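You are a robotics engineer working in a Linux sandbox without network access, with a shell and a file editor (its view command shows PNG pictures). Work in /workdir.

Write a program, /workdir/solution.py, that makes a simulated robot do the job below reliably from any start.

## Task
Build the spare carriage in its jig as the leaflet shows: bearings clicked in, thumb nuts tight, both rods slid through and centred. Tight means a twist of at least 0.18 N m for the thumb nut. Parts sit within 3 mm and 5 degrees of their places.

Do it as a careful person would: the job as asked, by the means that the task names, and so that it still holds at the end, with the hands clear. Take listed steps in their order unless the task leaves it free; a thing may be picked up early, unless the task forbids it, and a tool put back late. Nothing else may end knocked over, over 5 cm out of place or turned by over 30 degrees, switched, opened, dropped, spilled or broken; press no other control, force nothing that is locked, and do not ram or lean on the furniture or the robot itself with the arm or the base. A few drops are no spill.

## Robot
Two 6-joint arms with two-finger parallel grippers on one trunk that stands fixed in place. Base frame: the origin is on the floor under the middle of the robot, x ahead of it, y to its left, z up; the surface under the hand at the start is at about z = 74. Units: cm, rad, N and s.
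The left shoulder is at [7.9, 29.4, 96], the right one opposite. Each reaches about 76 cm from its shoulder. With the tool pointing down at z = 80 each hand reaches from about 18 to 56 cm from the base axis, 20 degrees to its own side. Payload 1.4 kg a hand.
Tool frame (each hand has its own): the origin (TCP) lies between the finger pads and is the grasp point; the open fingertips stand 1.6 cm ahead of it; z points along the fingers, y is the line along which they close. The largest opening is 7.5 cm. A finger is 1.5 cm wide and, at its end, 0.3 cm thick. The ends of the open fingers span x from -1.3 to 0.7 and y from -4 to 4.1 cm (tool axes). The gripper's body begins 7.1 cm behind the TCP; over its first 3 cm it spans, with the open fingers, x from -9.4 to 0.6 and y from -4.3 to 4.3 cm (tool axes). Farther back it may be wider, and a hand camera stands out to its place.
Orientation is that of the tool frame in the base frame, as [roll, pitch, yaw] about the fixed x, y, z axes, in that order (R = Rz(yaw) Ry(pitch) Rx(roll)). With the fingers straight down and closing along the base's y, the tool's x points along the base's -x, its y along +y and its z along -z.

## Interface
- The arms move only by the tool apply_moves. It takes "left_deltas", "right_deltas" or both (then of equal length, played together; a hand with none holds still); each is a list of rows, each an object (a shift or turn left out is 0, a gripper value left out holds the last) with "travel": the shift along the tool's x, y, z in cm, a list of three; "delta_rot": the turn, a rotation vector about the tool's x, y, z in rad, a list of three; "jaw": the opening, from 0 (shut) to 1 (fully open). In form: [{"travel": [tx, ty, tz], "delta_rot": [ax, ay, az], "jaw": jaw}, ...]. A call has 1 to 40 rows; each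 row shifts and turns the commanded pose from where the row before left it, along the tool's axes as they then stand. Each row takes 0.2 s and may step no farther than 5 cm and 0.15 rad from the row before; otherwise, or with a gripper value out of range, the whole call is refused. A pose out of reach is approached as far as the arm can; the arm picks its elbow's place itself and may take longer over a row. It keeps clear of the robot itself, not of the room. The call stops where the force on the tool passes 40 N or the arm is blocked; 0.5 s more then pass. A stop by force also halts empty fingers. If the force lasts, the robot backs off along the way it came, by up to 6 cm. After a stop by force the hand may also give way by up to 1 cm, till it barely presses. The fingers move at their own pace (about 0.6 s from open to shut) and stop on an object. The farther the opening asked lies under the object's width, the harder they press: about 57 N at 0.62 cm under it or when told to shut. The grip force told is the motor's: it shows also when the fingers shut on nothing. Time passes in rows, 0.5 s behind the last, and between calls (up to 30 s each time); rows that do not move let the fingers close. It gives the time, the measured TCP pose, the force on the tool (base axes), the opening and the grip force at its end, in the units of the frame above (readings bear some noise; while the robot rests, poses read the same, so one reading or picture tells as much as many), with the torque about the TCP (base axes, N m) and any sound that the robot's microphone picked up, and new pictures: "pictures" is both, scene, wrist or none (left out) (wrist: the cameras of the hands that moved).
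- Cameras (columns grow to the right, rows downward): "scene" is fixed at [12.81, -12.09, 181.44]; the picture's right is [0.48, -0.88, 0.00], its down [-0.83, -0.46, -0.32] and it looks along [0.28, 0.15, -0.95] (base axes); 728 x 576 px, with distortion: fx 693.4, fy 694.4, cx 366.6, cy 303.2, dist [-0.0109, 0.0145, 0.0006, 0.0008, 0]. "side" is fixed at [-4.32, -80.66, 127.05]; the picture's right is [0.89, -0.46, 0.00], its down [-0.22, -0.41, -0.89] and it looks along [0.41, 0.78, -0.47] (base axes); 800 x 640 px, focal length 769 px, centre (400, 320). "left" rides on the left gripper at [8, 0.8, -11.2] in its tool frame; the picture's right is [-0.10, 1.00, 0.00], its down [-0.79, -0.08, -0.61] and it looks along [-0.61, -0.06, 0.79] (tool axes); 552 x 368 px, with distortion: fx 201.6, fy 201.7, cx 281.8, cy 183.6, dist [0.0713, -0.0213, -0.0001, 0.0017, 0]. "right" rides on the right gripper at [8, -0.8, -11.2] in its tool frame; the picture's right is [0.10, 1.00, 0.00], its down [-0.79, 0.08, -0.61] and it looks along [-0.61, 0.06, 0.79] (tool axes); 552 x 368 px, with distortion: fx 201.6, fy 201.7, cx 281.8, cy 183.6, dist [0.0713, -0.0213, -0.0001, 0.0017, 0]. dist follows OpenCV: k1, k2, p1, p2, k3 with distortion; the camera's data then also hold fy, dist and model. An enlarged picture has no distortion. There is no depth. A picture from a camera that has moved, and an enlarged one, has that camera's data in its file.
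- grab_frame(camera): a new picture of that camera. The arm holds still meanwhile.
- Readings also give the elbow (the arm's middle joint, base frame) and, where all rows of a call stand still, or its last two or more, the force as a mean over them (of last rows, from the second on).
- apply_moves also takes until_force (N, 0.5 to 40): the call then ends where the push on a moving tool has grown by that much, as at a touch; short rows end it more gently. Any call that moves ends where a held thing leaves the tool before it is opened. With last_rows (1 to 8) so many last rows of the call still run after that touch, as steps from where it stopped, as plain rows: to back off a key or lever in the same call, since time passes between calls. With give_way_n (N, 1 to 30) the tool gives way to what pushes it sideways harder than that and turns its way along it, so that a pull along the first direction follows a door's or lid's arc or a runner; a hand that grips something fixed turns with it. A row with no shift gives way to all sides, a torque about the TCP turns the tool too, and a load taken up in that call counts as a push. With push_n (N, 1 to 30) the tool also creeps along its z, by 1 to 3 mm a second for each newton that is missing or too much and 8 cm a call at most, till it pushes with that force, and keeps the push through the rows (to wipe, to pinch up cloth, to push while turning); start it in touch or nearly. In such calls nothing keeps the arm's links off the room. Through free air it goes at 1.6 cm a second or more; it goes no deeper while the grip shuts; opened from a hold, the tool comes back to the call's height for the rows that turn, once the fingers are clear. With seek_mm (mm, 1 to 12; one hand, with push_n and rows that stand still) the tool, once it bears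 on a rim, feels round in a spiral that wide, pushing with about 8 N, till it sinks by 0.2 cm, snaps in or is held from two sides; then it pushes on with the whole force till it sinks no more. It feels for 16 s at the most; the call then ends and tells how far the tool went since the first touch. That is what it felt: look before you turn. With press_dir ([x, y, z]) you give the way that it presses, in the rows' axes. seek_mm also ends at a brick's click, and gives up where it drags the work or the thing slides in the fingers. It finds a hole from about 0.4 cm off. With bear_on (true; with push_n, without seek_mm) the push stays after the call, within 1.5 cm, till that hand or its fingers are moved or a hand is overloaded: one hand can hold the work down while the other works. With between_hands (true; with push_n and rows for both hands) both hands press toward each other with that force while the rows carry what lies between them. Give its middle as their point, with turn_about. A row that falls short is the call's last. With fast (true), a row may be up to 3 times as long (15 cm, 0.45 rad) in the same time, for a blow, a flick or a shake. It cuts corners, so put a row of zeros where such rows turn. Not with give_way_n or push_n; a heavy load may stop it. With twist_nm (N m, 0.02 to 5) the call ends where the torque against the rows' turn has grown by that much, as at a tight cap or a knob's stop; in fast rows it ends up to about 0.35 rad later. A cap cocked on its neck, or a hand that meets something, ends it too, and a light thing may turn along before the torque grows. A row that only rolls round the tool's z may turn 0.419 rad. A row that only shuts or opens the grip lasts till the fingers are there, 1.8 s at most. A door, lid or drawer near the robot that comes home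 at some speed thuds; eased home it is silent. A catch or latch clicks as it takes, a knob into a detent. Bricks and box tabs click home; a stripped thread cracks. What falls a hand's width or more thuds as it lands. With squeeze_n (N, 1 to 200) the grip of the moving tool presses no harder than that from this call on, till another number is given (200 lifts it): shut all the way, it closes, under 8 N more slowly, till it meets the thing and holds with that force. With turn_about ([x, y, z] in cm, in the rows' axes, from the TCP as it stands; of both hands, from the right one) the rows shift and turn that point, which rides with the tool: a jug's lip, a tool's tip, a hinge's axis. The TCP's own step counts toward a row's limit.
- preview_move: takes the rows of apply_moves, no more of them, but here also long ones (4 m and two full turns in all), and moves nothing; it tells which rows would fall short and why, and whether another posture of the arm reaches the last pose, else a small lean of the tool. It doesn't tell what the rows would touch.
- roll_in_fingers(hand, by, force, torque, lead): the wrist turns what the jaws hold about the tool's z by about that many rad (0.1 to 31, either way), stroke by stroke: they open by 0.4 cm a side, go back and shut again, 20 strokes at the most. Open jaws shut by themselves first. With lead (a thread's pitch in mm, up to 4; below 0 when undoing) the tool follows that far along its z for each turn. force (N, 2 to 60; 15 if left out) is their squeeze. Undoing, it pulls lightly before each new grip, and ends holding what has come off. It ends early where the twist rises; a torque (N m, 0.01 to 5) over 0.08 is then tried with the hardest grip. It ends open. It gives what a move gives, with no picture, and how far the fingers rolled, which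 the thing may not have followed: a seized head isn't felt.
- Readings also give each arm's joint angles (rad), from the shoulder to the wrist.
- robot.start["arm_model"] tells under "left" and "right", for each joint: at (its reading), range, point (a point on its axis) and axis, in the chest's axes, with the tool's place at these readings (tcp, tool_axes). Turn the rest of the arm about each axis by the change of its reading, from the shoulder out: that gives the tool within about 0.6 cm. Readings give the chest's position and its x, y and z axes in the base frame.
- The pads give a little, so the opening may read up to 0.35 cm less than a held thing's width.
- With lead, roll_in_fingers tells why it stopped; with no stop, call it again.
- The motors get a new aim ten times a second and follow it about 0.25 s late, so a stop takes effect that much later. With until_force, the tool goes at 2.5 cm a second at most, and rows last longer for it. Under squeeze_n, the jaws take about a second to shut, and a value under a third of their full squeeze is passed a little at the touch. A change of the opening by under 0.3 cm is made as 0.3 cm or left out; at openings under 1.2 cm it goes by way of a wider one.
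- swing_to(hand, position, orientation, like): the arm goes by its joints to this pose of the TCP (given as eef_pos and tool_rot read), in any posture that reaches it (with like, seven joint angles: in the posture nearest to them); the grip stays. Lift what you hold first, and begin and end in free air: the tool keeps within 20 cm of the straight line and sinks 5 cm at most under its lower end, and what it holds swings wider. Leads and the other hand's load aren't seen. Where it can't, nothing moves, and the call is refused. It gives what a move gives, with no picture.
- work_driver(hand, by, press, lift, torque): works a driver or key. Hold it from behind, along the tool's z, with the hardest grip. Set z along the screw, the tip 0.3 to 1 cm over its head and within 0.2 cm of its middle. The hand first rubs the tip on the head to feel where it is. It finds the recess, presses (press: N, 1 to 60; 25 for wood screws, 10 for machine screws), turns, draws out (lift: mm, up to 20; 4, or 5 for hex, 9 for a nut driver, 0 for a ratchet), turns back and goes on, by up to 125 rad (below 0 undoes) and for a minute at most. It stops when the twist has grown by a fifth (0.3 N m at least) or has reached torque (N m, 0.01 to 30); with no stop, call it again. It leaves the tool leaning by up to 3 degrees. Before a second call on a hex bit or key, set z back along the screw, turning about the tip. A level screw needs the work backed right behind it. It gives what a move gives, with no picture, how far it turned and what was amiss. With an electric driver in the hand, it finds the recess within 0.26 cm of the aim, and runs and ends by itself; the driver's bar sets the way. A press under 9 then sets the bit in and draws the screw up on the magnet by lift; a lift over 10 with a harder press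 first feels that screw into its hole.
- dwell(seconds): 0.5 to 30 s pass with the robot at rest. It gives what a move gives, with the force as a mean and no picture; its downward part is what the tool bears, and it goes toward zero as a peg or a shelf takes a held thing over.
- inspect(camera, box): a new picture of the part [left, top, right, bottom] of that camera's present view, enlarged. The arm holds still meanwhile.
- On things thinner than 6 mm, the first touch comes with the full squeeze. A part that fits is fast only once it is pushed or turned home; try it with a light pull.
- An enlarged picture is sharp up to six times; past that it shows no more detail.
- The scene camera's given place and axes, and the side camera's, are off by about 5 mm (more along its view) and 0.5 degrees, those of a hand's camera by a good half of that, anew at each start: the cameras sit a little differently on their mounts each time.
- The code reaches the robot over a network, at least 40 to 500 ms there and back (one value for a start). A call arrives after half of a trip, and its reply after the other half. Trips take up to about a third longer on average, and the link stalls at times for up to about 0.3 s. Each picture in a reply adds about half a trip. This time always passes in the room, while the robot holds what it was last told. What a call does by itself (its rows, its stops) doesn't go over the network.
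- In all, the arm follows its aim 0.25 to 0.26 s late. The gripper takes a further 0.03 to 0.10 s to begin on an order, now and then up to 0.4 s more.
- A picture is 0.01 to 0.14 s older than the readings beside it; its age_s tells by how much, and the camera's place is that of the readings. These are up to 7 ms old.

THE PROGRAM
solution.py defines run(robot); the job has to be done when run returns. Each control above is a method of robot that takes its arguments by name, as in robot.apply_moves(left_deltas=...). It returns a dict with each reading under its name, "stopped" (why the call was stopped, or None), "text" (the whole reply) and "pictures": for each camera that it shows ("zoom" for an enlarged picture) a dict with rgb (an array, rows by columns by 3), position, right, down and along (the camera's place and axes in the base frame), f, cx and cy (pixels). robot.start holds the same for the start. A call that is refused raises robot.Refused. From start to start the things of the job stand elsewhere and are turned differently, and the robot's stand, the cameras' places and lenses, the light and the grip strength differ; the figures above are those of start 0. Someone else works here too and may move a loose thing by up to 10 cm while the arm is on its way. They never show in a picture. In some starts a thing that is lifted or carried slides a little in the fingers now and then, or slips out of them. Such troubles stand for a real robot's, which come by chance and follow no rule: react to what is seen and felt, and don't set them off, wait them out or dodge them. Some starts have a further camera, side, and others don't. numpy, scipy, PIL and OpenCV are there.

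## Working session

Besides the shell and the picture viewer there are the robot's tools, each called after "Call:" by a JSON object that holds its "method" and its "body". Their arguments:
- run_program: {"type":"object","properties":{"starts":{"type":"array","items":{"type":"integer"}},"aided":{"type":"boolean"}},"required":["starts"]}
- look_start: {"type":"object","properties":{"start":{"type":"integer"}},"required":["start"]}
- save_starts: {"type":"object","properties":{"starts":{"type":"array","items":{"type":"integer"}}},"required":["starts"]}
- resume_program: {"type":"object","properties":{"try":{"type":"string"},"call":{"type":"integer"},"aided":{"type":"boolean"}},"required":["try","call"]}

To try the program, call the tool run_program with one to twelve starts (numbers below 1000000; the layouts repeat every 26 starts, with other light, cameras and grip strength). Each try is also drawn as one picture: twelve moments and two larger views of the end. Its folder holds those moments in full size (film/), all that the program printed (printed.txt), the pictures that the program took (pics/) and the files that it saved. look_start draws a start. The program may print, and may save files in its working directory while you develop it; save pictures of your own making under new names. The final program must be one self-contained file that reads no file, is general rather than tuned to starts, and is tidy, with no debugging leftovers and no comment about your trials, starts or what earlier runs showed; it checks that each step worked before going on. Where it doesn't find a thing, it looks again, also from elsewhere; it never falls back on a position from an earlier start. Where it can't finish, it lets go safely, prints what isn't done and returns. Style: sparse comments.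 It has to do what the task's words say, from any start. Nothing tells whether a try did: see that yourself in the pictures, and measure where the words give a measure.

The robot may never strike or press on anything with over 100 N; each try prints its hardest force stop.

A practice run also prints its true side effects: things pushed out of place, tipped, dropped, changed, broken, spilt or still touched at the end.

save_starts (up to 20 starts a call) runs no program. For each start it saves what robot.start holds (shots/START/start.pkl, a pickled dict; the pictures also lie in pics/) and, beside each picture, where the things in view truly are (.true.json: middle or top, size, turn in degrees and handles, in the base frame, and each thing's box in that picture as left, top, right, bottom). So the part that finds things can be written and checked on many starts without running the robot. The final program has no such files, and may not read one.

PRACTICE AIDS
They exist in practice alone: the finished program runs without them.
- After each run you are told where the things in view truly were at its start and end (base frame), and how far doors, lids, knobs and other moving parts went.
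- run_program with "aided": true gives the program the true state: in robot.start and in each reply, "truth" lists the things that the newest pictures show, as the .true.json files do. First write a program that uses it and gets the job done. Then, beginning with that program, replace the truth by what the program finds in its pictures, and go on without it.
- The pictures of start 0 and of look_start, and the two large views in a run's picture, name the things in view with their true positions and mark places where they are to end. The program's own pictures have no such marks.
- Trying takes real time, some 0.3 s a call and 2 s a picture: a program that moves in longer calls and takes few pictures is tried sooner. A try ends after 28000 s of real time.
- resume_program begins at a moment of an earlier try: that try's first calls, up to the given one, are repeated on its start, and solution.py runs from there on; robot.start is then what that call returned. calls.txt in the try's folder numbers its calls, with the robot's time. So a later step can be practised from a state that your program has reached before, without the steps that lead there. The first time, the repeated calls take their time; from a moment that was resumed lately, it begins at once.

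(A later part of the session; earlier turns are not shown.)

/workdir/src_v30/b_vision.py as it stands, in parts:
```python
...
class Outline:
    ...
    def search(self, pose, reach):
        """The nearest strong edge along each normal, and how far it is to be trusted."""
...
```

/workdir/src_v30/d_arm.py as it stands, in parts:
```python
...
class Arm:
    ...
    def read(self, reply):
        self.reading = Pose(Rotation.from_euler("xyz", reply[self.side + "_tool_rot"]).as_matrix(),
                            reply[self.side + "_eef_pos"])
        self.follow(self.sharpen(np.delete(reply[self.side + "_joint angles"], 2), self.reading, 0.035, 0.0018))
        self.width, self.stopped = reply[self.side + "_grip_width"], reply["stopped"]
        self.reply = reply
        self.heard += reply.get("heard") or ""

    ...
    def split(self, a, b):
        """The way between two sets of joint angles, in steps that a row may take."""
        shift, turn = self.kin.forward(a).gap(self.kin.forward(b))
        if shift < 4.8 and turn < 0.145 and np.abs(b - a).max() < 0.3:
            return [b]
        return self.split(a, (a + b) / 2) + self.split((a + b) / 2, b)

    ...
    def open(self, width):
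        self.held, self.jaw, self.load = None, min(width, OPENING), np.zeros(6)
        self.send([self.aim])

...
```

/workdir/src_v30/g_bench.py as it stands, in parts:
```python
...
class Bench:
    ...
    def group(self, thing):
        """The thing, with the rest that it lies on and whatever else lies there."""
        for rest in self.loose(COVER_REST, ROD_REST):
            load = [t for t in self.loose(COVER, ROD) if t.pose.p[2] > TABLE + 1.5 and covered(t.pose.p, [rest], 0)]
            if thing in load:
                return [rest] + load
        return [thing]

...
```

```bash
cd /workdir; cat src/d_arm.py; grep -n "fed \|lined\|feel \|heard" runs/030_start9378*/log.txt | awk -F: '{print $2 $3}' | awk '$1>1600 && $1<1925' | cut -c1-190 | head -90
```

```text
# ---------------------------------------------------------------- one arm

GAINS = vec(80, 80, 80, 10, 10, 10)                       # N m per rad
DRAG = vec(0.005, 0.028, 0.018, 0.023, 0.017, 0.014)      # how far friction holds a joint back
SLACK = vec(3.0, 2.2, 0.4, 0.9, 3.3, 2.1) / 1000          # play between a motor and its link
GRAIN = vec(0.6, 0.8, 1.0, 1.2, 1.5, 3.0) / 1000          # smaller steps are not made
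JITTER = 0.08                                             # cm by which each command comes out differently
# What the motors' readings miss (joint offsets, sag under weight, the stand's place): mean and spread.
USUAL = np.r_[np.zeros(6), -0.008, -0.003, -0.016, 0, np.zeros(3)]
UNKNOWN = np.r_[0.03, 0.025, 0.025, 0.04, 0.04, 0.05, 0.005, 0.005, 0.006, 0.006, 2.0, 2.0, 0.7]
JOINTS = np.arange(6)
SPARE = 0.55                                              # cm of reach; a straighter elbow misreads forces


class Setback(Exception):
    """A step went wrong and has to be tried anew."""


class Stuck(Exception):
    """The job can't be carried on."""


def twist(a, b):
    """The shift and turn that take pose a to pose b."""
    return np.r_[b.p - a.p, rotvec(b.R @ a.R.T)]


class Arm:
    """Commands joint angles through the tool's rows, ahead of the joints by their friction."""

    def __init__(self, robot, side):
        self.robot, self.side, self.sign = robot, side, 1 if side == "left" else -1
        points = robot.start["arm_model"][side]["point"]
        self.kin = Kinematics(side, vec(*points[0][:2], points[1][2]) + np.round(robot.start["chest position"], 1))
        self.q, self.play = np.delete(robot.start[side + "_joint angles"], 2), np.zeros(6)
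        self.heard = ""
        self.read(robot.start)
        self.lens = robot.start["pictures"][side]
        first = Picture(self.lens)
        self.mount = self.eye = self.reading.inv() @ first.pose
        self.looks, self.tint = 1, table_tint(first)
        self.errors, self.spread, self.trim = USUAL, np.diag(UNKNOWN ** 2), Pose()
        self.drag = np.array([DRAG, 0 * DRAG, -DRAG])
        self.jaw, self.held, self.hold, self.gripped = OPENING, None, Pose(), 0.0
        self.resume()

    def read(self, reply):
        self.reading = Pose(Rotation.from_euler("xyz", reply[self.side + "_tool_rot"]).as_matrix(),
                            reply[self.side + "_eef_pos"])
        self.follow(self.sharpen(np.delete(reply[self.side + "_joint angles"], 2), self.reading, 0.035, 0.0018))
        self.width, self.stopped = reply[self.side + "_grip_width"], reply["stopped"]
        self.reply = reply
        self.heard += reply.get("heard") or ""

    def sharpen(self, q, pose, shift, turn):
        J, W = self.kin.jacobian(q), stiffness(shift, turn)
        return q + np.linalg.solve(J.T @ W @ J + np.eye(6) / 0.002 ** 2, J.T @ W @ twist(self.kin.forward(q), pose))

    def follow(self, q):
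        self.q, self.play = q, np.clip(self.play + q - self.q, -SLACK, SLACK)

    def links(self):
        return self.q - self.play

    def resume(self):
        """Commands the arm to where it stands; the errors of the calls since then add up."""
        self.aim, here = self.q.copy(), self.kin.forward(self.q)
        with contextlib.suppress(self.robot.Refused):
            self.read(self.robot.swing_to(hand=self.side, position=here.p.tolist(),
                                          orientation=Rotation.from_matrix(here.R).as_euler("xyz").tolist()))
        self.way, self.load, self.calls = np.zeros(6, int), np.zeros(6), 0

    def bend(self, q, errors):
        pose, points, axes = self.kin.chain(q)
        masses = np.array([points[2], points[3], pose([-4.4, 0, -12])])
        levers = [(masses[min(j - 1, 2):] - points[j]).sum(0) for j in range(1, 5)]
        weight = [a[0] * r[1] - a[1] * r[0] for a, r in zip(axes[1:5], levers)]
        return errors[:6] + np.r_[0, errors[6:10] * weight / vec(60, 40, 12, 5), 0]

    def model(self, q, errors):
        return self.kin.forward(q + self.bend(q, errors)).moved(errors[10:])

    def pose(self, q=None):
        return self.trim @ self.model(self.links() if q is None else q, self.errors)

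    def solve(self, pose):
        """Link angles at which the tool has this pose, and the room left to the arm's limits."""
        bent, reach = self.kin.inverse((self.trim.inv() @ pose).moved(-self.errors[10:]))
        if reach < 0:
            return bent, reach
        q = bent - self.bend(bent, self.errors)
        straight = (UPPER + FORE) * (1 - math.cos(max(0.0, q[2] - ELBOW_SET) / 2))
        return q, min(reach, straight, 10 * float(np.min(np.minimum(q - LIMITS[:, 0], LIMITS[:, 1] - q))) - 0.3)

    def reachable(self, pose, margin=SPARE):
        """The pose, drawn toward the shoulder as far as the arm needs."""
        for _ in range(40):
            q, spare = self.solve(pose)
            if spare > margin or q[2] > 0.7:
                break
            pose = pose.moved(min(0.5, margin - spare + 0.05) * unit((self.kin.base - pose.p) * (1, 1, 0)))
        return pose

    def rehold(self, pose):
        """Notes how the held thing lies in the fingers; a round one keeps its spin."""
        round_one = Pose(rot(swing(self.hold.R[:, 2], pose.R[:, 2])) @ self.hold.R, pose.p)
        self.hold = pose if self.held.kind is COVER else round_one

    def holds(self):
        return self.width > self.gripped - 0.45

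    def split(self, a, b):
        """The way between two sets of joint angles, in steps that a row may take."""
        shift, turn = self.kin.forward(a).gap(self.kin.forward(b))
        if shift < 4.8 and turn < 0.145 and np.abs(b - a).max() < 0.3:
            return [b]
        return self.split(a, (a + b) / 2) + self.split((a + b) / 2, b)

    def send(self, aims, **options):
        """Runs through these commanded joint angles, a row for each."""
        aims = np.clip(aims, LIMITS[:, 0] + vec(0, 0, ELBOW_SET, 0, 0, 0) + 0.005, LIMITS[:, 1] - 0.005)
        steps = [q for a, b in zip([self.aim, *aims], aims) for q in self.split(a, b)]
        for first in range(0, len(steps), 40):
            poses = [self.kin.forward(q) for q in [self.aim] + steps[first:first + 40]]
            rows = [{"travel": d.p.tolist(), "delta_rot": rotvec(d.R).tolist(), "jaw": self.jaw / OPENING}
                    for d in (a.inv() @ b for a, b in zip(poses, poses[1:]))]
            self.read(self.robot.apply_moves(**{self.side + "_deltas": rows}, **options))
            self.aim, stopped, self.calls = steps[first + len(rows) - 1], self.stopped, self.calls + 1
            trace(self, len(rows))  #DBG
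            if stopped:
                self.resume()
            if self.held and not self.holds():
                raise Setback("the " + self.held.kind.name + " slipped out")
            if stopped:
                raise Setback(stopped)

    def glide(self, goals, force=None, free=True, rest=1, push=False, **options):
        """Moves the links through these angles, ending with this force (N) on what the tool touches."""
        free = free and force is None and not self.load.any()
        if free and len(goals) > 3 and self.calls > 18:
            self.resume()
        at, fresh = self.links(), np.zeros(6, bool)
        aim = self.q + (self.drag[0] + self.drag[2]) / 2
        before, load = self.load, np.zeros(6)
        if force is not None:
            load = self.kin.jacobian(goals[-1])[:3].T @ force / 100 / GAINS
        aims, start = [], self.q
        for i, goal in enumerate(goals):
            moves = np.abs(goal - at) > GRAIN
            self.way = np.where(moves, np.sign(goal - at), self.way).astype(int)
            at, fresh = np.where(moves, goal, at), fresh | moves
            aim = np.where(moves, goal + self.way * SLACK + self.drag[1 - self.way, JOINTS], aim)
            if push:
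                load = self.kin.jacobian(goal)[:3].T @ force / 100 / GAINS
            aims.append(aim + before + (load - before) * min(1, (i + 1) / (2 if push else len(goals))))
            self.follow(np.where(moves & (np.abs(goal - goals[-1]) > 0.03), goal + self.way * SLACK, self.q))
        self.load = load
        self.send(aims + aims[-1:] * rest, **options)
        if free and fresh.any():
            self.feel(np.flatnonzero(fresh), np.abs(self.q - start) < GRAIN / 2)

    def feel(self, moved, stuck):
        """Learns, from how far the moved joints stayed behind, how much they have to be led."""
        way, usual = self.way[moved], DRAG[moved]
        surprise = (self.aim - self.q + 0.002 * self.way * stuck)[moved] - self.drag[1 - way, moved]
        if np.abs(surprise).max() > 0.06:
            note('SURPRISE', moved, np.round(surprise, 3).tolist(), self.q)  #DBG
            return self.resume()
        jitter, change = JITTER * np.linalg.pinv(self.kin.jacobian(self.aim))[moved, :3], np.diag((0.3 * usual) ** 2)
        drag = self.drag[1 - way, moved] + change @ np.linalg.solve(1.55 * change + jitter @ jitter.T, surprise)
        bound = np.minimum(usual + 0.002, 0.025)
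        self.drag[1 - way, moved] = way * usual + np.clip(drag - way * usual, -bound, bound)

    def press(self, force, rows=4):
        """Presses with this force on what the tool touches, from the posture in which it stands."""
        load = self.kin.jacobian(self.links())[:3].T @ force / 100 / GAINS
        before, aim = self.aim, self.q + load + DRAG * np.clip(load / DRAG, -1, 1)
        self.load = aim - self.q
        self.send([before + (aim - before) * min(1, (i + 1) / rows) for i in range(rows + 1)])

    def easiest(self, force):
        """A push that presses down with this force, leaning as far as it takes to spare the wrist."""
        J = self.kin.jacobian(self.links())[:3, 3:].T
        lean = np.r_[np.linalg.lstsq(J[:, :2], J[:, 2], rcond=None)[0], 0]
        pushes = [force * (unit(lean) * min(norm(lean), math.tan(skew * RAD)) - UP) for skew in range(12, 36)]
        return next((push for push in pushes if np.abs(J @ push).max() < 85), pushes[-1])

    def sweep(self, a, b, step=3.5):
        """Joint angles from a to b, easing off toward the end."""
        shift, angle = self.kin.forward(a).gap(self.kin.forward(b))
        n = math.ceil(1.4 * max(shift / step, angle / 0.11, np.abs(b - a).max() / 0.15)) + 1
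        return [a + (b - a) * s * s * (3 - 2 * s) for s in np.arange(1, n + 1) / n]

    def line(self, a, b, step=1.0):
        """Joint angles along the straight way between two poses."""
        shift, angle = a.gap(b)
        n = max(1, math.ceil(1.3 * max(shift / step, angle / (0.06 * step))))
        return [self.solve(a.toward(b, math.sin(s * math.pi / 2)))[0] for s in np.arange(1, n + 1) / n]

    def arc(self, start, angle, centre):
        """Joint angles that turn the tool from a pose about the upright through a point."""
        pace = np.r_[0.3, 0.7, np.ones(max(0, math.ceil(abs(angle) / 0.13) - 2)), 0.7, 0.3]
        return [self.solve(start.turned(angle * s * UP, centre))[0] for s in np.cumsum(pace) / pace.sum()]

    def move(self, pose, step=1.0, **options):
        self.glide(self.line(self.pose(), self.reachable(pose, 0.15), step), **options)

    def miss(self, pose, point):
        """What a point of the tool still lacks of its place at this pose."""
        return pose(point) - self.pose()(point)

    def settle(self, pose, point, near=0.035, tries=4):
        """Brings a point of the tool to its place, moving as few joints as will do."""
        for _ in range(tries):
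            here, J = self.pose(), self.kin.jacobian(self.links())
            J[:3] += np.cross(J[3:].T, here.R @ point).T
            weight = 1 / vec(0.02, 0.02, 0.04, 0.006, 0.006, 0.006)
            error = np.r_[self.miss(pose, point), rotvec(pose.R @ here.R.T)] * weight
            if norm(error[:3]) < near / 0.02 and norm(error[3:]) < 3:
                return
            J, choices = J * weight[:, None], []
            for used in itertools.product((False, True), repeat=6):
                step = np.linalg.lstsq(J * used, error, rcond=1e-6)[0]
                step *= (np.abs(step) > GRAIN) & (np.abs(step).max() < 0.12)
                noise = GRAIN * np.where(step * self.way < 0, 2.0, 0.6) * (step != 0)
                choices.append((norm(error - J @ step) ** 2 + norm(J * noise) ** 2, step))
            step = min(choices, key=lambda c: c[0])[1]
            if not step.any():
                return
            self.glide([self.links() + step])

    def open(self, width):
        self.held, self.jaw, self.load = None, min(width, OPENING), np.zeros(6)
        self.send([self.aim])

    def shut(self, force):
        self.jaw = 0.0
        self.send([self.aim] * 2, squeeze_n=force)

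    def camera(self):
        return self.pose() @ self.eye

    def box(self, points, zoom):
        """The part of the camera's view that holds these points."""
        lens, local = self.lens, self.camera().inv()(points)
        n = local[:, :2] / np.maximum(local[:, 2:], 1)
        r = np.minimum(np.sum(n * n, 1, keepdims=True), 2.5)
        uv = lens["f"] * n * (1 + lens["dist"][0] * r + lens["dist"][1] * r * r) + [lens["cx"], lens["cy"]]
        size = vec(*lens["rgb"].shape[1::-1])
        lo, hi = np.clip(uv.min(0), 0, size), np.clip(uv.max(0), 0, size)
        half = size / 2 * np.clip(((hi - lo) / size).max(), 1 / zoom, 1)
        middle = np.clip((lo + hi) / 2, half, size - half)
        return np.r_[middle - half, middle + half]

    def look(self, box):
        reply = self.robot.inspect(camera=self.side, box=np.round(box).astype(int).tolist())
        pic = Picture(reply["pictures"]["zoom"])
        self.heard += reply.get("heard") or ""
        self.looks += 1
        self.mount = self.mount.toward(self.reading.inv() @ pic.pose, 1 / max(self.looks, 12))
        self.follow(self.sharpen(self.q, pic.pose @ self.mount.inv(), 0.008, 0.0004))
        pic.pose, pic.links, pic.tint = self.camera(), self.links(), self.tint
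        pic.hand = finger_solids(self.width), self.eye.inv()
        keep(self, pic)  #DBG
        return pic

    def look_at(self, points, zoom=6.0):
        return self.look(self.box(points, zoom))

    def find_fingers(self):
        """Measures where the camera sits on the gripper."""
        solids, nominal = finger_solids(self.width), self.mount.inv()
        pic = self.look_at(self.pose()(np.vstack([s.corners for s in solids[:4]])))
        fit = Fit([pic], solids, slide(pic, solids, nominal, (), 25), stiffness(0.3, 0.003), prior=nominal)
        if fit.support > 0.7:
            self.eye = fit.pose.inv()
        return fit.support > 0.7

    def expect(self, place):
        """A fixed thing's pose before the camera, its change with the arm's errors, and its spread."""
        seen = lambda errors: (self.model(self.links(), errors) @ self.eye).inv() @ place
        pose = seen(self.errors)
        H = np.array([twist(pose, seen(self.errors + d)) for d in 1e-4 * np.eye(len(UNKNOWN))]).T / 1e-4
        return pose, H, H @ self.spread @ H.T

    def learn(self, place, fit):
        """Corrects the arm's model by a fitted view of a thing whose place is known."""
        noise = np.linalg.inv(fit.information) + np.linalg.inv(stiffness(0.12, 0.003))
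        before = self.errors
        for _ in range(2):
            pose, H, spread = self.expect(place)
            gain = self.spread @ H.T @ np.linalg.inv(spread + noise)
            self.errors = before + gain @ (twist(pose, fit.pose) + H @ (self.errors - before))
        self.spread = self.spread - gain @ H @ self.spread

    def anchor(self, place, seen):
        """Trims the model, for moves close by, so that a thing seen at this pose is at its place."""
        self.trim = place @ (self.camera() @ seen).inv() @ self.trim
  1601 c843 fed -7.34 to -7.34 spin 0.000 force 2.0 [0.07 0.   0.03] [0.018, -0.047, -0.008, -0.028, -0.036, 0.015] [5.5, -2.3, -5.2] [-0.1, -0.03, 0.17] 
  1603 c844 fed -7.34 to -7.04 spin 0.000 force 1.0 [0.06 0.   0.03] [0.018, -0.046, 0.005, -0.03, -0.019, 0.021] [7.8, -2.9, -4.1] [-0.05, 0.08, 0.14] 
  1605 c845 fed -7.27 to -7.04 spin 0.000 force 2.0 [ 0.05 -0.    0.05] [0.023, -0.046, 0.005, -0.032, -0.036, 0.022] [8.2, -3.4, -3.7] [-0.07, 0.06, 0.1] 
  1607 c846 fed -7.20 to -6.97 spin 0.000 force 3.0 [ 0.03 -0.    0.07] [0.03, -0.045, 0.002, -0.032, -0.051, 0.022] [7.3, -5.1, -3.6] [-0.07, 0.07, 0.19] 
  1610 c847 fed -7.14 to -6.90 spin 0.000 force 4.0 [ 0.03 -0.    0.1 ] [0.035, -0.041, -0.005, -0.028, -0.071, 0.024] [9.7, -5.8, -3.7] [-0.07, 0.09, 0.23] 
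  1612 c848 fed -7.09 to -6.84 spin 0.000 force 5.0 [ 0.03 -0.    0.1 ] [0.042, -0.041, -0.006, -0.029, -0.086, 0.026] [8.4, -6.5, -4.1] [-0.1, 0.09, 0.22] 
  1614 c849 fed -7.47 to -7.49 spin 0.000 force 0.0 [-0.04 -0.    0.06] [-0.01, -0.045, 0.006, 0.016, -0.035, -0.016] [8.4, 1.3, -4.8] [-0.13, -0.07, -0.11] 
  1616 c850 fed -8.19 to -8.27 spin -0.007 force 0.0 [ 0.02 -0.   -0.03] [-0.011, -0.048, 0.005, -0.023, -0.028, -0.018] [7.7, 1.5, -3.9] [-0.21, 0.1, -0.09] 
  1619 c852 fed -7.60 to -7.60 spin 0.000 force 0.0 [-0.06 -0.    0.01] [0.007, -0.043, 0.003, -0.029, 0.0, 0.013] [10.4, -1.3, -4.7] [-0.04, 0.1, 0.13] 
  1621 c853 fed -7.29 to -7.30 spin -0.007 force 1.0 [-0.05 -0.    0.02] [0.013, -0.042, 0.001, -0.031, -0.015, 0.014] [6.0, -1.9, -4.2] [-0.06, 0.06, 0.16] 
  1623 c854 fed -7.23 to -6.99 spin -0.007 force 1.0 [-0.06 -0.    0.05] [0.017, -0.042, 0.004, -0.04, -0.019, 0.019] [5.8, -2.7, -2.9] [0.02, 0.08, 0.14] 
  1625 c855 fed -7.17 to -6.93 spin -0.007 force 2.0 [-0.05 -0.    0.06] [0.024, -0.04, -0.001, -0.036, -0.033, 0.021] [9.2, -4.0, -2.8] [-0.03, 0.09, 0.26] 
  1628 c856 fed -7.11 to -6.87 spin -0.007 force 3.0 [-0.03 -0.    0.07] [0.03, -0.041, 0.002, -0.041, -0.05, 0.021] [9.3, -5.0, -3.3] [-0.02, 0.16, 0.29] 
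  1630 c857 fed -7.03 to -6.81 spin -0.007 force 4.0 [-0.02 -0.    0.09] [0.036, -0.041, 0.002, -0.043, -0.066, 0.024] [8.5, -5.6, -2.7] [-0.06, 0.12, 0.3] 
  1632 c858 fed -6.97 to -6.73 spin -0.007 force 5.0 [-0.03 -0.    0.12] [0.043, -0.04, -0.001, -0.043, -0.083, 0.026] [9.8, -6.2, -3.6] [-0.03, 0.06, 0.3] 
  1634 c859 fed -7.42 to -7.37 spin 0.000 force 0.0 [-0.04 -0.    0.03] [-0.009, -0.045, 0.003, 0.019, -0.029, -0.014] [4.8, 1.8, -5.0] [-0.07, -0.07, -0.12] 
  1636 c860 fed -7.95 to -8.22 spin -0.007 force 0.0 [0.05 0.   0.03] [-0.014, -0.048, 0.01, -0.03, -0.028, -0.014] [7.2, 2.4, -4.0] [-0.21, 0.03, -0.07] 
  1639 c862 fed -7.70 to -7.68 spin 0.000 force 1.0 [-0.08 -0.   -0.02] [0.014, -0.045, -0.004, -0.021, -0.027, 0.013] [6.4, -1.4, -5.4] [-0.14, 0.01, 0.02] 
  1641 c863 fed -7.35 to -7.40 spin -0.007 force 1.0 [-0.1  -0.    0.04] [0.013, -0.047, 0.003, -0.033, -0.012, 0.018] [7.2, -1.6, -3.8] [-0.07, 0.0, 0.11] 
  1643 c864 fed -7.29 to -7.05 spin -0.007 force 1.0 [-0.12 -0.    0.06] [0.017, -0.044, -0.001, -0.034, -0.017, 0.022] [6.5, -1.9, -3.6] [-0.03, 0.01, 0.18] 
  1646 c865 fed -7.24 to -6.99 spin -0.014 force 2.0 [-0.12 -0.    0.1 ] [0.023, -0.044, 0.005, -0.043, -0.034, 0.023] [8.8, -4.2, -4.2] [-0.08, 0.08, 0.23] 
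  1648 c866 fed -7.16 to -6.94 spin -0.014 force 3.0 [-0.11 -0.    0.11] [0.029, -0.044, 0.004, -0.045, -0.051, 0.025] [7.0, -4.4, -3.6] [-0.03, 0.09, 0.22] 
  1650 c867 fed -7.11 to -6.86 spin -0.021 force 4.0 [-0.11 -0.    0.14] [0.035, -0.041, -0.002, -0.041, -0.069, 0.027] [9.9, -5.1, -3.9] [-0.05, 0.14, 0.3] 
  1652 c868 fed -7.09 to -6.81 spin 0.000 force 5.0 [ 0.03 -0.    0.18] [0.042, 0.021, -0.023, -0.047, -0.081, 0.028] [-3.8, -7.4, 1.9] [0.0, 0.13, 0.44] 
  1654 c869 fed -7.50 to -7.49 spin 0.007 force 0.0 [-0.02 -0.    0.07] [-0.009, 0.024, -0.028, 0.023, -0.029, -0.014] [-7.1, 2.4, 0.8] [-0.11, -0.07, -0.06] 
  1656 c870 fed -8.23 to -8.30 spin 0.000 force 0.0 [-0.07 -0.    0.02] [-0.01, -0.009, -0.012, 0.019, -0.026, -0.018] [4.3, 1.6, -2.0] [-0.14, -0.06, -0.1] 
  1659 c872 fed -7.81 to -7.60 spin 0.007 force 0.0 [-0.09 -0.    0.02] [0.01, 0.027, -0.033, 0.024, 0.001, 0.017] [-9.5, -0.4, 0.7] [0.03, -0.18, 0.01] 
  1661 c873 fed -7.44 to -7.51 spin 0.000 force 1.0 [-0.05 -0.   -0.01] [0.013, 0.023, -0.028, -0.029, -0.01, 0.013] [-6.1, -1.7, 1.6] [-0.01, 0.05, 0.13] 
  1663 c874 fed -7.36 to -7.14 spin 0.000 force 1.0 [-0.04 -0.    0.  ] [0.019, 0.024, -0.028, -0.033, -0.027, 0.021] [-9.5, -3.7, 1.8] [-0.07, 0.01, 0.21] 
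  1666 c875 fed -7.24 to -7.06 spin 0.000 force 2.0 [-0.02 -0.    0.04] [0.025, -0.009, -0.028, -0.035, -0.027, 0.023] [-2.5, -4.1, -0.3] [0.04, 0.05, 0.26] 
  1668 c876 fed -7.11 to -6.94 spin 0.007 force 3.0 [-0.05 -0.    0.06] [0.031, 0.027, -0.036, 0.019, -0.045, 0.026] [-7.4, -6.2, 1.2] [0.02, -0.15, 0.29] 
  1670 c877 fed -7.05 to -6.81 spin 0.007 force 4.0 [-0.05 -0.    0.08] [0.039, 0.028, -0.036, 0.016, -0.061, 0.03] [-6.6, -6.5, 1.6] [-0.04, -0.13, 0.34] 
  1672 c878 fed -6.97 to -6.75 spin 0.007 force 5.0 [-0.02 -0.    0.1 ] [0.044, 0.027, -0.034, 0.011, -0.079, 0.032] [-6.9, -7.8, 1.6] [0.02, -0.06, 0.45] 
  1674 c879 fed -7.31 to -7.37 spin 0.007 force 0.0 [-0.   -0.    0.03] [-0.009, 0.023, -0.028, 0.025, -0.027, -0.013] [-9.2, 0.8, 1.1] [-0.11, -0.05, -0.06] 
  1676 c880 fed -7.99 to -8.11 spin 0.007 force 0.0 [-0.08 -0.    0.02] [-0.011, 0.024, -0.031, 0.027, -0.025, -0.017] [-8.5, 0.8, 0.2] [-0.12, -0.07, -0.11] 
  1679 c881 fed -8.91 to -8.90 spin 0.000 force 0.0 [-0.09 -0.   -0.02] [-0.008, 0.024, -0.032, 0.024, -0.024, -0.018] [-8.2, 1.2, 0.2] [-0.11, -0.04, -0.1] 
  1681 c882 fed -9.73 to -9.80 spin 0.000 force 0.0 [-0.07 -0.    0.02] [-0.011, 0.022, -0.03, 0.02, -0.028, -0.014] [-8.6, 1.3, 0.3] [-0.08, -0.06, -0.13] 
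  1683 c883 fed -10.80 to -10.80 spin 0.000 force 0.0 [-0.08 -0.   -0.  ] [-0.011, 0.023, -0.036, 0.025, -0.032, -0.016] [-5.3, 1.6, 0.8] [-0.16, -0.07, -0.06] 
  1685 c884 fed -11.98 to -12.00 spin 0.000 force 0.0 [-0.09 -0.   -0.05] [-0.01, 0.024, -0.039, 0.03, -0.032, -0.019] [-10.4, 3.3, 0.3] [-0.18, -0.09, -0.12] 
  1687 c885 fed -13.19 to -13.20 spin 0.000 force 0.0 [-0.05 -0.   -0.04] [-0.011, 0.018, -0.029, 0.019, -0.035, -0.015] [-9.1, 3.4, -0.1] [-0.27, -0.03, -0.11] 
  1701 c897 lined 0 [0.05 0.02 0.04]
  1704 c898   feel 0 1.09 0.12 -0.13 lead 0.15 [9.3, -3.5, -3.7]
  1707 c900 fed -12.88 to -12.60 spin 0.000 force 0.0 [-0.07 -0.    0.07] [0.01, -0.042, 0.005, -0.023, 0.002, 0.015] [7.9, -1.7, -3.9] [0.0, 0.03, 0.06] 
  1709 c901 fed -11.56 to -11.40 spin 0.000 force 0.0 [-0.01 -0.    0.06] [0.01, -0.043, 0.005, -0.023, 0.001, 0.018] [10.4, -1.9, -2.8] [0.0, 0.05, 0.07] 
  1711 c902 fed -10.21 to -10.20 spin 0.000 force 0.0 [-0.08 -0.    0.02] [0.008, -0.041, -0.003, -0.015, 0.0, 0.012] [7.4, -1.1, -4.0] [0.05, 0.05, 0.08] 
  1714 c904 fed -9.30 to -9.20 spin -0.007 force 0.0 [-0.07 -0.    0.03] [0.008, -0.038, -0.006, -0.012, -0.007, 0.009] [9.4, -1.7, -4.3] [0.01, 0.12, 0.04] 
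  1716 c905 fed -8.29 to -8.30 spin -0.007 force 0.0 [-0.02 -0.    0.04] [0.007, -0.041, 0.0, -0.018, -0.006, 0.011] [7.6, -1.0, -3.1] [-0.03, 0.03, 0.07] 
  1718 c907 fed -7.86 to -7.60 spin 0.000 force 0.0 [-0.02 -0.    0.01] [0.009, -0.042, 0.001, -0.023, -0.009, 0.013] [9.7, -0.9, -4.5] [-0.04, 0.06, 0.05] 
  1721 c908 fed -7.67 to -7.56 spin -0.007 force 1.0 [-0.01 -0.   -0.02] [0.013, -0.043, 0.001, -0.025, -0.022, 0.013] [9.4, -1.9, -3.6] [-0.07, 0.05, 0.13] 
  1723 c909 fed -7.53 to -7.37 spin 0.000 force 2.0 [-0.   -0.   -0.01] [0.021, -0.01, -0.015, -0.025, -0.037, 0.013] [0.4, -3.0, -1.6] [-0.03, 0.08, 0.14] 
  1725 c910 fed -7.42 to -7.23 spin 0.000 force 3.0 [ 0. -0. -0.] [0.028, -0.009, -0.015, -0.027, -0.054, 0.018] [3.5, -3.9, -1.0] [-0.1, 0.12, 0.19] 
  1727 c911 fed -7.31 to -7.12 spin 0.000 force 4.0 [ 0.   -0.    0.06] [0.035, -0.041, -0.003, -0.027, -0.071, 0.02] [7.8, -5.9, -2.8] [-0.12, 0.08, 0.19] 
  1730 c912 fed -7.20 to -7.01 spin 0.000 force 5.0 [ 0.02 -0.    0.07] [0.042, -0.042, -0.001, -0.031, -0.086, 0.024] [9.3, -6.8, -2.6] [-0.13, 0.12, 0.28] 
  1732 c913 fed -7.68 to -7.60 spin 0.000 force 0.0 [-0.07 -0.    0.04] [-0.008, -0.038, -0.008, 0.03, -0.037, -0.018] [5.1, 2.6, -4.7] [-0.23, -0.03, -0.2] 
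  1734 c914 fed -8.24 to -8.48 spin -0.007 force 0.0 [ 0.1  -0.    0.07] [-0.015, -0.044, 0.004, -0.02, -0.035, -0.016] [7.7, 1.0, -5.9] [-0.25, 0.07, -0.1] 
  1736 c916 fed -7.68 to -7.60 spin -0.007 force 0.0 [-0.03 -0.   -0.02] [0.009, -0.044, 0.009, -0.036, -0.001, 0.017] [7.1, -1.7, -3.7] [-0.03, 0.12, 0.07] 
  1739 c917 fed -7.45 to -7.38 spin -0.014 force 1.0 [-0.01 -0.   -0.02] [0.015, -0.043, 0.008, -0.039, -0.017, 0.018] [8.7, -2.7, -2.8] [-0.06, 0.05, 0.18] 
  1741 c918 fed -7.38 to -7.15 spin -0.014 force 1.0 [-0. -0.  0.] [0.019, -0.042, 0.006, -0.04, -0.017, 0.022] [8.5, -3.0, -2.7] [0.0, 0.04, 0.23] 
  1743 c919 fed -7.32 to -7.08 spin -0.014 force 2.0 [ 0.03 -0.    0.04] [0.024, -0.04, 0.005, -0.04, -0.037, 0.022] [8.5, -4.1, -3.1] [0.04, 0.0, 0.34] 
  1745 c920 fed -7.26 to -7.02 spin -0.021 force 3.0 [ 0.01 -0.    0.05] [0.03, -0.04, 0.002, -0.04, -0.054, 0.022] [8.0, -4.1, -2.6] [-0.04, 0.16, 0.27] 
  1747 c921 fed -7.19 to -6.96 spin -0.021 force 4.0 [-0.02 -0.    0.08] [0.036, -0.037, -0.003, -0.038, -0.071, 0.022] [8.1, -5.7, -2.4] [-0.06, 0.1, 0.32] 
  1750 c922 fed -7.18 to -6.89 spin 0.000 force 5.0 [ 0.07 -0.    0.11] [0.044, 0.028, -0.031, -0.043, -0.084, 0.025] [-9.8, -7.5, 3.1] [-0.03, -0.04, 0.42] 
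  1752 c923 fed -7.63 to -7.58 spin 0.000 force 0.0 [-0.03 -0.    0.03] [-0.008, 0.024, -0.014, 0.021, -0.028, -0.014] [-5.5, 1.2, 1.3] [-0.15, -0.05, -0.1] 
  1754 c924 fed -8.31 to -8.43 spin 0.000 force 0.0 [-0.01 -0.    0.07] [-0.011, -0.007, -0.029, 0.021, -0.03, -0.016] [-1.8, 1.9, -2.0] [-0.16, -0.03, -0.13] 
  1757 c926 fed -7.82 to -7.60 spin 0.007 force 0.0 [-0.12 -0.    0.01] [0.013, 0.024, -0.035, 0.023, -0.001, 0.017] [-8.6, -1.3, -0.1] [-0.04, -0.18, 0.05] 
  1759 c927 fed -7.39 to -7.52 spin 0.000 force 1.0 [-0.07 -0.    0.05] [0.013, 0.023, -0.036, -0.024, -0.028, 0.013] [-5.2, -1.5, 0.7] [-0.08, 0.08, 0.15] 
  1761 c928 fed -7.32 to -7.09 spin 0.000 force 1.0 [-0.01 -0.    0.05] [0.02, -0.008, -0.035, -0.028, -0.019, 0.021] [-2.1, -4.2, -1.4] [0.05, 0.08, 0.28] 
  1763 c929 fed -7.25 to -7.02 spin 0.007 force 2.0 [-0.05 -0.    0.07] [0.026, 0.023, -0.033, 0.015, -0.064, 0.022] [-5.6, -4.6, 0.9] [-0.06, -0.06, 0.29] 
  1766 c930 fed -7.21 to -6.95 spin 0.007 force 3.0 [-0.05 -0.    0.08] [0.033, 0.024, -0.035, 0.014, -0.079, 0.023] [-9.1, -4.8, 0.3] [-0.08, -0.12, 0.23] 
  1768 c931 fed -7.16 to -6.91 spin 0.007 force 4.0 [-0.03 -0.    0.08] [0.039, 0.019, -0.024, -0.001, -0.094, 0.026] [-8.4, -7.0, 0.5] [-0.06, -0.08, 0.29] 
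  1770 c932 fed -7.10 to -6.86 spin 0.007 force 5.0 [-0.02 -0.    0.1 ] [0.045, 0.025, -0.039, 0.016, -0.111, 0.027] [-7.6, -7.9, 0.1] [-0.14, -0.06, 0.33] 
  1772 c933 fed -7.56 to -7.50 spin 0.007 force 0.0 [-0.02 -0.    0.02] [-0.008, 0.025, -0.038, 0.03, -0.031, -0.016] [-8.9, 1.3, -0.3] [-0.12, -0.07, -0.09] 
  1774 c934 fed -8.20 to -8.36 spin 0.000 force 0.0 [ 0.02 -0.    0.15] [-0.014, -0.008, -0.026, 0.015, -0.033, -0.016] [-1.2, 2.0, -2.8] [-0.23, -0.02, -0.08] 
  1777 c936 fed -7.73 to -7.60 spin 0.014 force 0.0 [-0.12 -0.01 -0.09] [0.008, 0.023, -0.031, 0.015, -0.008, 0.013] [-9.2, -1.5, 0.0] [-0.04, -0.12, 0.11] 
  1779 c937 fed -7.53 to -7.43 spin 0.000 force 1.0 [ 0.06 -0.   -0.11] [0.016, 0.02, -0.032, -0.028, -0.016, 0.015] [-7.4, -2.9, 1.3] [0.02, 0.06, 0.15] 
  1782 c938 fed -7.41 to -7.23 spin 0.007 force 2.0 [-0.02 -0.   -0.09] [0.024, 0.018, -0.026, 0.006, -0.057, 0.018] [-6.2, -2.8, 0.1] [-0.13, -0.01, 0.11] 
  1784 c939 fed -7.33 to -7.11 spin 0.007 force 3.0 [-0.03 -0.   -0.07] [0.032, 0.021, -0.033, 0.01, -0.074, 0.02] [-10.4, -4.7, 0.0] [-0.11, -0.15, 0.17] 
  1786 c940 fed -7.30 to -7.03 spin 0.007 force 4.0 [-0.04 -0.   -0.06] [0.039, 0.022, -0.035, 0.009, -0.09, 0.022] [-6.6, -6.4, 0.3] [-0.13, -0.07, 0.22] 
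  1788 c941 fed -7.22 to -7.00 spin 0.007 force 5.0 [-0.04 -0.   -0.01] [0.044, 0.023, -0.034, 0.006, -0.107, 0.024] [-6.9, -7.0, 0.4] [-0.12, -0.08, 0.26] 
  1791 c942 fed -7.60 to -7.62 spin 0.007 force 0.0 [-0.08 -0.   -0.05] [-0.01, 0.021, -0.032, 0.018, -0.033, -0.015] [-9.5, 1.2, -0.7] [-0.19, -0.02, -0.12] 
  1793 c943 fed -8.25 to -8.40 spin 0.000 force 0.0 [-0.08 -0.   -0.05] [-0.013, -0.008, -0.034, 0.02, -0.036, -0.018] [-4.0, 1.7, -2.6] [-0.27, -0.05, -0.1] 
  1795 c944 fed -8.96 to -8.90 spin 0.000 force 0.0 [-0.08 -0.   -0.13] [-0.008, 0.019, -0.032, 0.016, -0.028, -0.017] [-9.3, 2.0, 0.0] [-0.19, -0.05, -0.14] 
  1797 c945 fed -9.73 to -9.80 spin 0.000 force 0.0 [-0.06 -0.   -0.01] [-0.012, 0.02, -0.032, 0.015, -0.035, -0.017] [-9.6, 2.3, -0.6] [-0.21, -0.04, -0.09] 
  1799 c946 fed -10.80 to -10.80 spin 0.000 force 0.0 [-0.04 -0.   -0.07] [-0.012, 0.02, -0.036, 0.019, -0.04, -0.011] [-7.9, 3.1, 0.1] [-0.29, -0.01, -0.13] 
  1802 c947 fed -11.96 to -12.00 spin 0.000 force 0.0 [-0.09 -0.   -0.09] [-0.013, 0.019, -0.039, 0.022, -0.043, -0.014] [-10.7, 2.1, -0.7] [-0.29, -0.06, -0.1] 
  1804 c948 fed -13.26 to -13.20 spin 0.000 force 0.0 [-0.07 -0.   -0.07] [-0.014, 0.016, -0.033, 0.016, -0.047, -0.012] [-10.5, 4.2, -1.6] [-0.35, -0.05, -0.02] 
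  1817 c959 lined 0.20 [0.   0.03 0.06]
  1820 c960   feel 0 1.04 -0.11 -0.13 lead 0.15 [10.8, -2.7, -3.0]
  1822 c962 fed -12.77 to -12.60 spin -0.007 force 0.0 [-0.03 -0.    0.09] [0.007, -0.043, 0.007, -0.019, 0.001, 0.015] [10.7, -3.0, -3.3] [0.0, 0.05, 0.04] 
  1825 c963 fed -11.49 to -11.40 spin 0.000 force 0.0 [-0.06 -0.   -0.05] [0.007, -0.039, -0.007, -0.004, 0.004, 0.011] [7.3, -2.7, -4.4] [0.0, 0.05, 0.03] 
```

```bash
cd /workdir; cat > /tmp/f1.py <<'EOF'
import glob,re,sys
for d in sorted(glob.glob('/workdir/runs/02[67]*')+glob.glob('/workdir/runs/030*')):
    try: L=open(d+'/log.txt').read().splitlines()
    except: continue
    out=[];cur=None
    for l in L:
        if 'plan rod' in l: side=re.search(r'\] (left|right)',l).group(1); z=l.split('z [')[1].split(']')[0]
        if ' lined ' in l and re.search(r'lined -?[0-9]',l): cur=[side,z,l.split()[0],[]]; out.append(cur)
        if 'CHECKPOINT let go' in l: cur=None
        m=re.search(r'fed (\S+) to (\S+) spin \S+ force (\S+) \[(.*?)\]',l)
        if m and cur is not None:
            o,g,f=map(float,m.groups()[:3]); v=[float(x) for x in m.group(4).split()]
            cur[3].append((o,g,f,v[0],v[2]))
    print(d.split('/')[-1])
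    for side,z,t,fs in out:
        tries=[];prev=-99
        seq=[]
        for o,g,f,x,zz in fs:
            if g<prev-0.2:
                if seq: tries.append(seq); seq=[]
            else: seq.append((o,f,x,zz))
            prev=o
        if seq: tries.append(seq)
        s=' | '.join('%.1f F%d x%.2f z%.2f'%(q[-1][0],max(a[1] for a in q),q[-2][2] if len(q)>1 else 0,q[-2][3] if len(q)>1 else 0) for q in tries)
        print('   ',side[0],z,t,s)
EOF
python3 /tmp/f1.py
```

```text
026_start6242
    r -0.05 -0.57 -0.82 1419 
    r -0.05 -0.57 -0.82 1512 
    r -0.05 -0.57 -0.82 1604 
    r -0.04 -0.57 -0.82 1993 
026_start6244
    l  0.16 -0.55 -0.82 1245 
    l  0.16 -0.55 -0.82 1338 
026_start6247
    r  0.26 -0.51 -0.82 1603 
    r  0.26 -0.51 -0.82 1763 
026_start6248
    l -0.15 -0.55 -0.82 1386 
    r  0.15  0.55 -0.82 1480 
026_start6252
    r  0.06  0.57 -0.82 1572 
    r  0.06  0.57 -0.82 1705 
026_start6253
026_start6255
    r  0.33  0.47 -0.82 1438 
    r  0.32  0.47 -0.82 1548 
026_start6257
    l  0.14 -0.56 -0.82 1214 
    l  0.14 -0.56 -0.82 1370 
026_start6260
    r -0.01 -0.57 -0.82 1455 
026_start6261
    r  0.13 -0.56 -0.82 1653 
    r  0.13 -0.56 -0.82 1752 
026_start6263
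    r  0.22 -0.53 -0.82 1270 
    r  0.22 -0.53 -0.82 1417 
026_start6264
    r  0.15  0.55 -0.82 1232 
    r  0.15  0.55 -0.82 1368 
027_start6242
    r -0.04 -0.57 -0.82 1383 -6.3 F2 x0.03 z0.09
    r -0.04 -0.57 -0.82 1535 -6.5 F1 x0.01 z0.00
027_start6260
    r -0.01 -0.57 -0.82 1867 -5.8 F1 x-0.07 z-0.02
    r -0.01 -0.57 -0.82 1979 -6.2 F2 x-0.02 z0.08
027_start7280
    r  0.15 -0.55 -0.82 1318 -6.5 F2 x-0.02 z0.04
    r  0.15 -0.55 -0.82 1430 -6.2 F4 x-0.06 z-0.04
027_start7281
    r  0.23 -0.53 -0.82 1799 -5.7 F4 x0.07 z0.10
    r  0.22 -0.53 -0.82 1906 -6.3 F1 x0.03 z0.05
027_start7283
    r  0.3   0.49 -0.82 1334 -6.2 F1 x-0.01 z0.04
    r  0.3   0.49 -0.82 1451 -6.4 F1 x0.07 z0.02
027_start7285
    r  0.23 -0.52 -0.82 1756 -6.3 F1 x0.04 z-0.01
    r  0.23 -0.53 -0.82 1890 -6.3 F2 x0.04 z-0.01
027_start7289
    r -0.07  0.57 -0.82 1875 -7.1 F5 x-0.02 z0.03 | -6.9 F5 x-0.06 z0.07 | -6.9 F5 x-0.11 z0.09 | -7.1 F5 x-0.09 z0.04
    r -0.07  0.57 -0.82 2000 -5.7 F1 x0.09 z0.13
    r -0.07  0.57 -0.82 2318 -6.3 F1 x-0.06 z0.00
027_start7290
    r -0.08  0.57 -0.82 1889 -8.1 F5 x0.93 z0.06 | -6.2 F2 x0.23 z1.00
    r -0.07  0.57 -0.82 2092 -5.7 F4 x-0.29 z0.24
027_start7291
    r  0.11 -0.56 -0.82 2101 -7.2 F5 x-0.04 z0.07 | -7.2 F5 x-0.04 z0.01 | -7.3 F5 x-0.04 z0.21 | -7.1 F5 x-0.29 z-0.25
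    r  0.11 -0.56 -0.82 2211 -5.7 F1 x-0.12 z0.26
    r  0.1  -0.56 -0.82 2391 
    r  0.1  -0.56 -0.82 2414 -7.8 F5 x-0.03 z0.05 | -7.6 F5 x0.17 z0.02 | -7.3 F5 x0.09 z0.09
027_start7294
    r  0.27 -0.51 -0.82 1809 -6.3 F1 x0.02 z0.04
    r  0.27 -0.51 -0.82 1914 -6.5 F3 x-0.04 z0.06
027_start7296
    l -0.15 -0.55 -0.82 1208 -6.2 F1 x-0.02 z0.07
    l -0.15 -0.55 -0.82 1312 -6.5 F5 x0.03 z0.08
027_start7301
    r  0.13 -0.56 -0.82 1297 -6.2 F1 x-0.06 z0.05
    r  0.12 -0.56 -0.82 1471 -6.2 F2 x0.03 z0.04
030_start9361
    r  0.22 -0.53 -0.82 1445 -6.2 F1 x0.00 z0.05
    r  0.22 -0.53 -0.82 1552 -5.4 F5 x0.14 z-0.02
030_start9366
    r  0.06  0.57 -0.82 1797 -6.2 F1 x-0.05 z0.03
    r  0.06  0.57 -0.82 1929 -6.3 F1 x-0.03 z-0.01
030_start9369
    r -0.07  0.57 -0.82 2013 
    r -0.07  0.57 -0.82 2048 -6.2 F4 x-0.08 z0.28
    r -0.07  0.57 -0.82 2189 -6.2 F4 x0.01 z-0.00
030_start9370
    r -0.07  0.57 -0.82 1789 -6.0 F1 x-0.01 z0.07
    r -0.07  0.57 -0.82 1920 -6.3 F1 x-0.18 z0.08
030_start9371
    r  0.1  -0.56 -0.82 1544 -6.2 F1 x0.04 z0.07
    r  0.1  -0.56 -0.82 1724 -6.3 F4 x0.04 z0.21
030_start9373
    r  0.17 -0.55 -0.82 1386 -6.2 F1 x-0.04 z0.09
    r  0.17 -0.55 -0.82 1499 -6.5 F4 x-0.01 z0.08
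030_start9374
    r  0.27 -0.51 -0.82 1541 -6.4 F2 x0.07 z0.11
    r  0.27 -0.51 -0.82 1678 -6.4 F2 x0.03 z0.03
030_start9378
    r -0.01 -0.57 -0.82 1579 -7.1 F5 x0.03 z0.10 | -7.0 F5 x-0.02 z0.09 | -7.1 F5 x-0.11 z0.14 | -7.0 F5 x-0.05 z0.08
    r -0.01 -0.57 -0.82 1701 -7.2 F5 x0.00 z0.06 | -7.2 F5 x-0.02 z0.08 | -7.1 F5 x-0.03 z0.08 | -7.2 F5 x-0.04 z-0.06
    r -0.01 -0.57 -0.82 1817 -7.4 F5 x-0.01 z-0.01 | -7.2 F5 x-0.05 z0.12 | -7.3 F5 x0.02 z0.15 | -7.3 F5 x-0.03 z0.09
    r -0.01 -0.57 -0.82 1931 -7.6 F5 x-0.10 z0.09 | -7.5 F5 x-0.08 z0.13 | -7.9 F5 x0.01 z0.10 | -4.1 F5 x-0.33 z0.49
    r -0.01 -0.57 -0.82 2471 
    r -0.01 -0.57 -0.82 2496 
030_start9379
    r  0.32  0.48 -0.82 1475 -6.4 F1 x0.06 z0.27
    r  0.32  0.48 -0.82 1574 -7.3 F5 x-0.03 z0.15 | -5.7 F1 x0.09 z0.34
030_start9380
    r -0.01 -0.57 -0.82 1501 
    r -0.01 -0.57 -0.82 1525 -6.3 F3 x-0.01 z-0.00
    r -0.01 -0.57 -0.82 1673 -6.3 F1 x0.06 z0.01
030_start9382
    r  0.03  0.57 -0.82 1468 -6.3 F1 x0.05 z0.06
    l -0.03 -0.57 -0.82 1708 -6.2 F2 x-0.01 z0.07
030_start9385
    r  0.32  0.48 -0.82 1502 -6.2 F1 x-0.01 z0.06
    r  0.32  0.48 -0.82 1653 -6.1 F1 x0.05 z0.04
```

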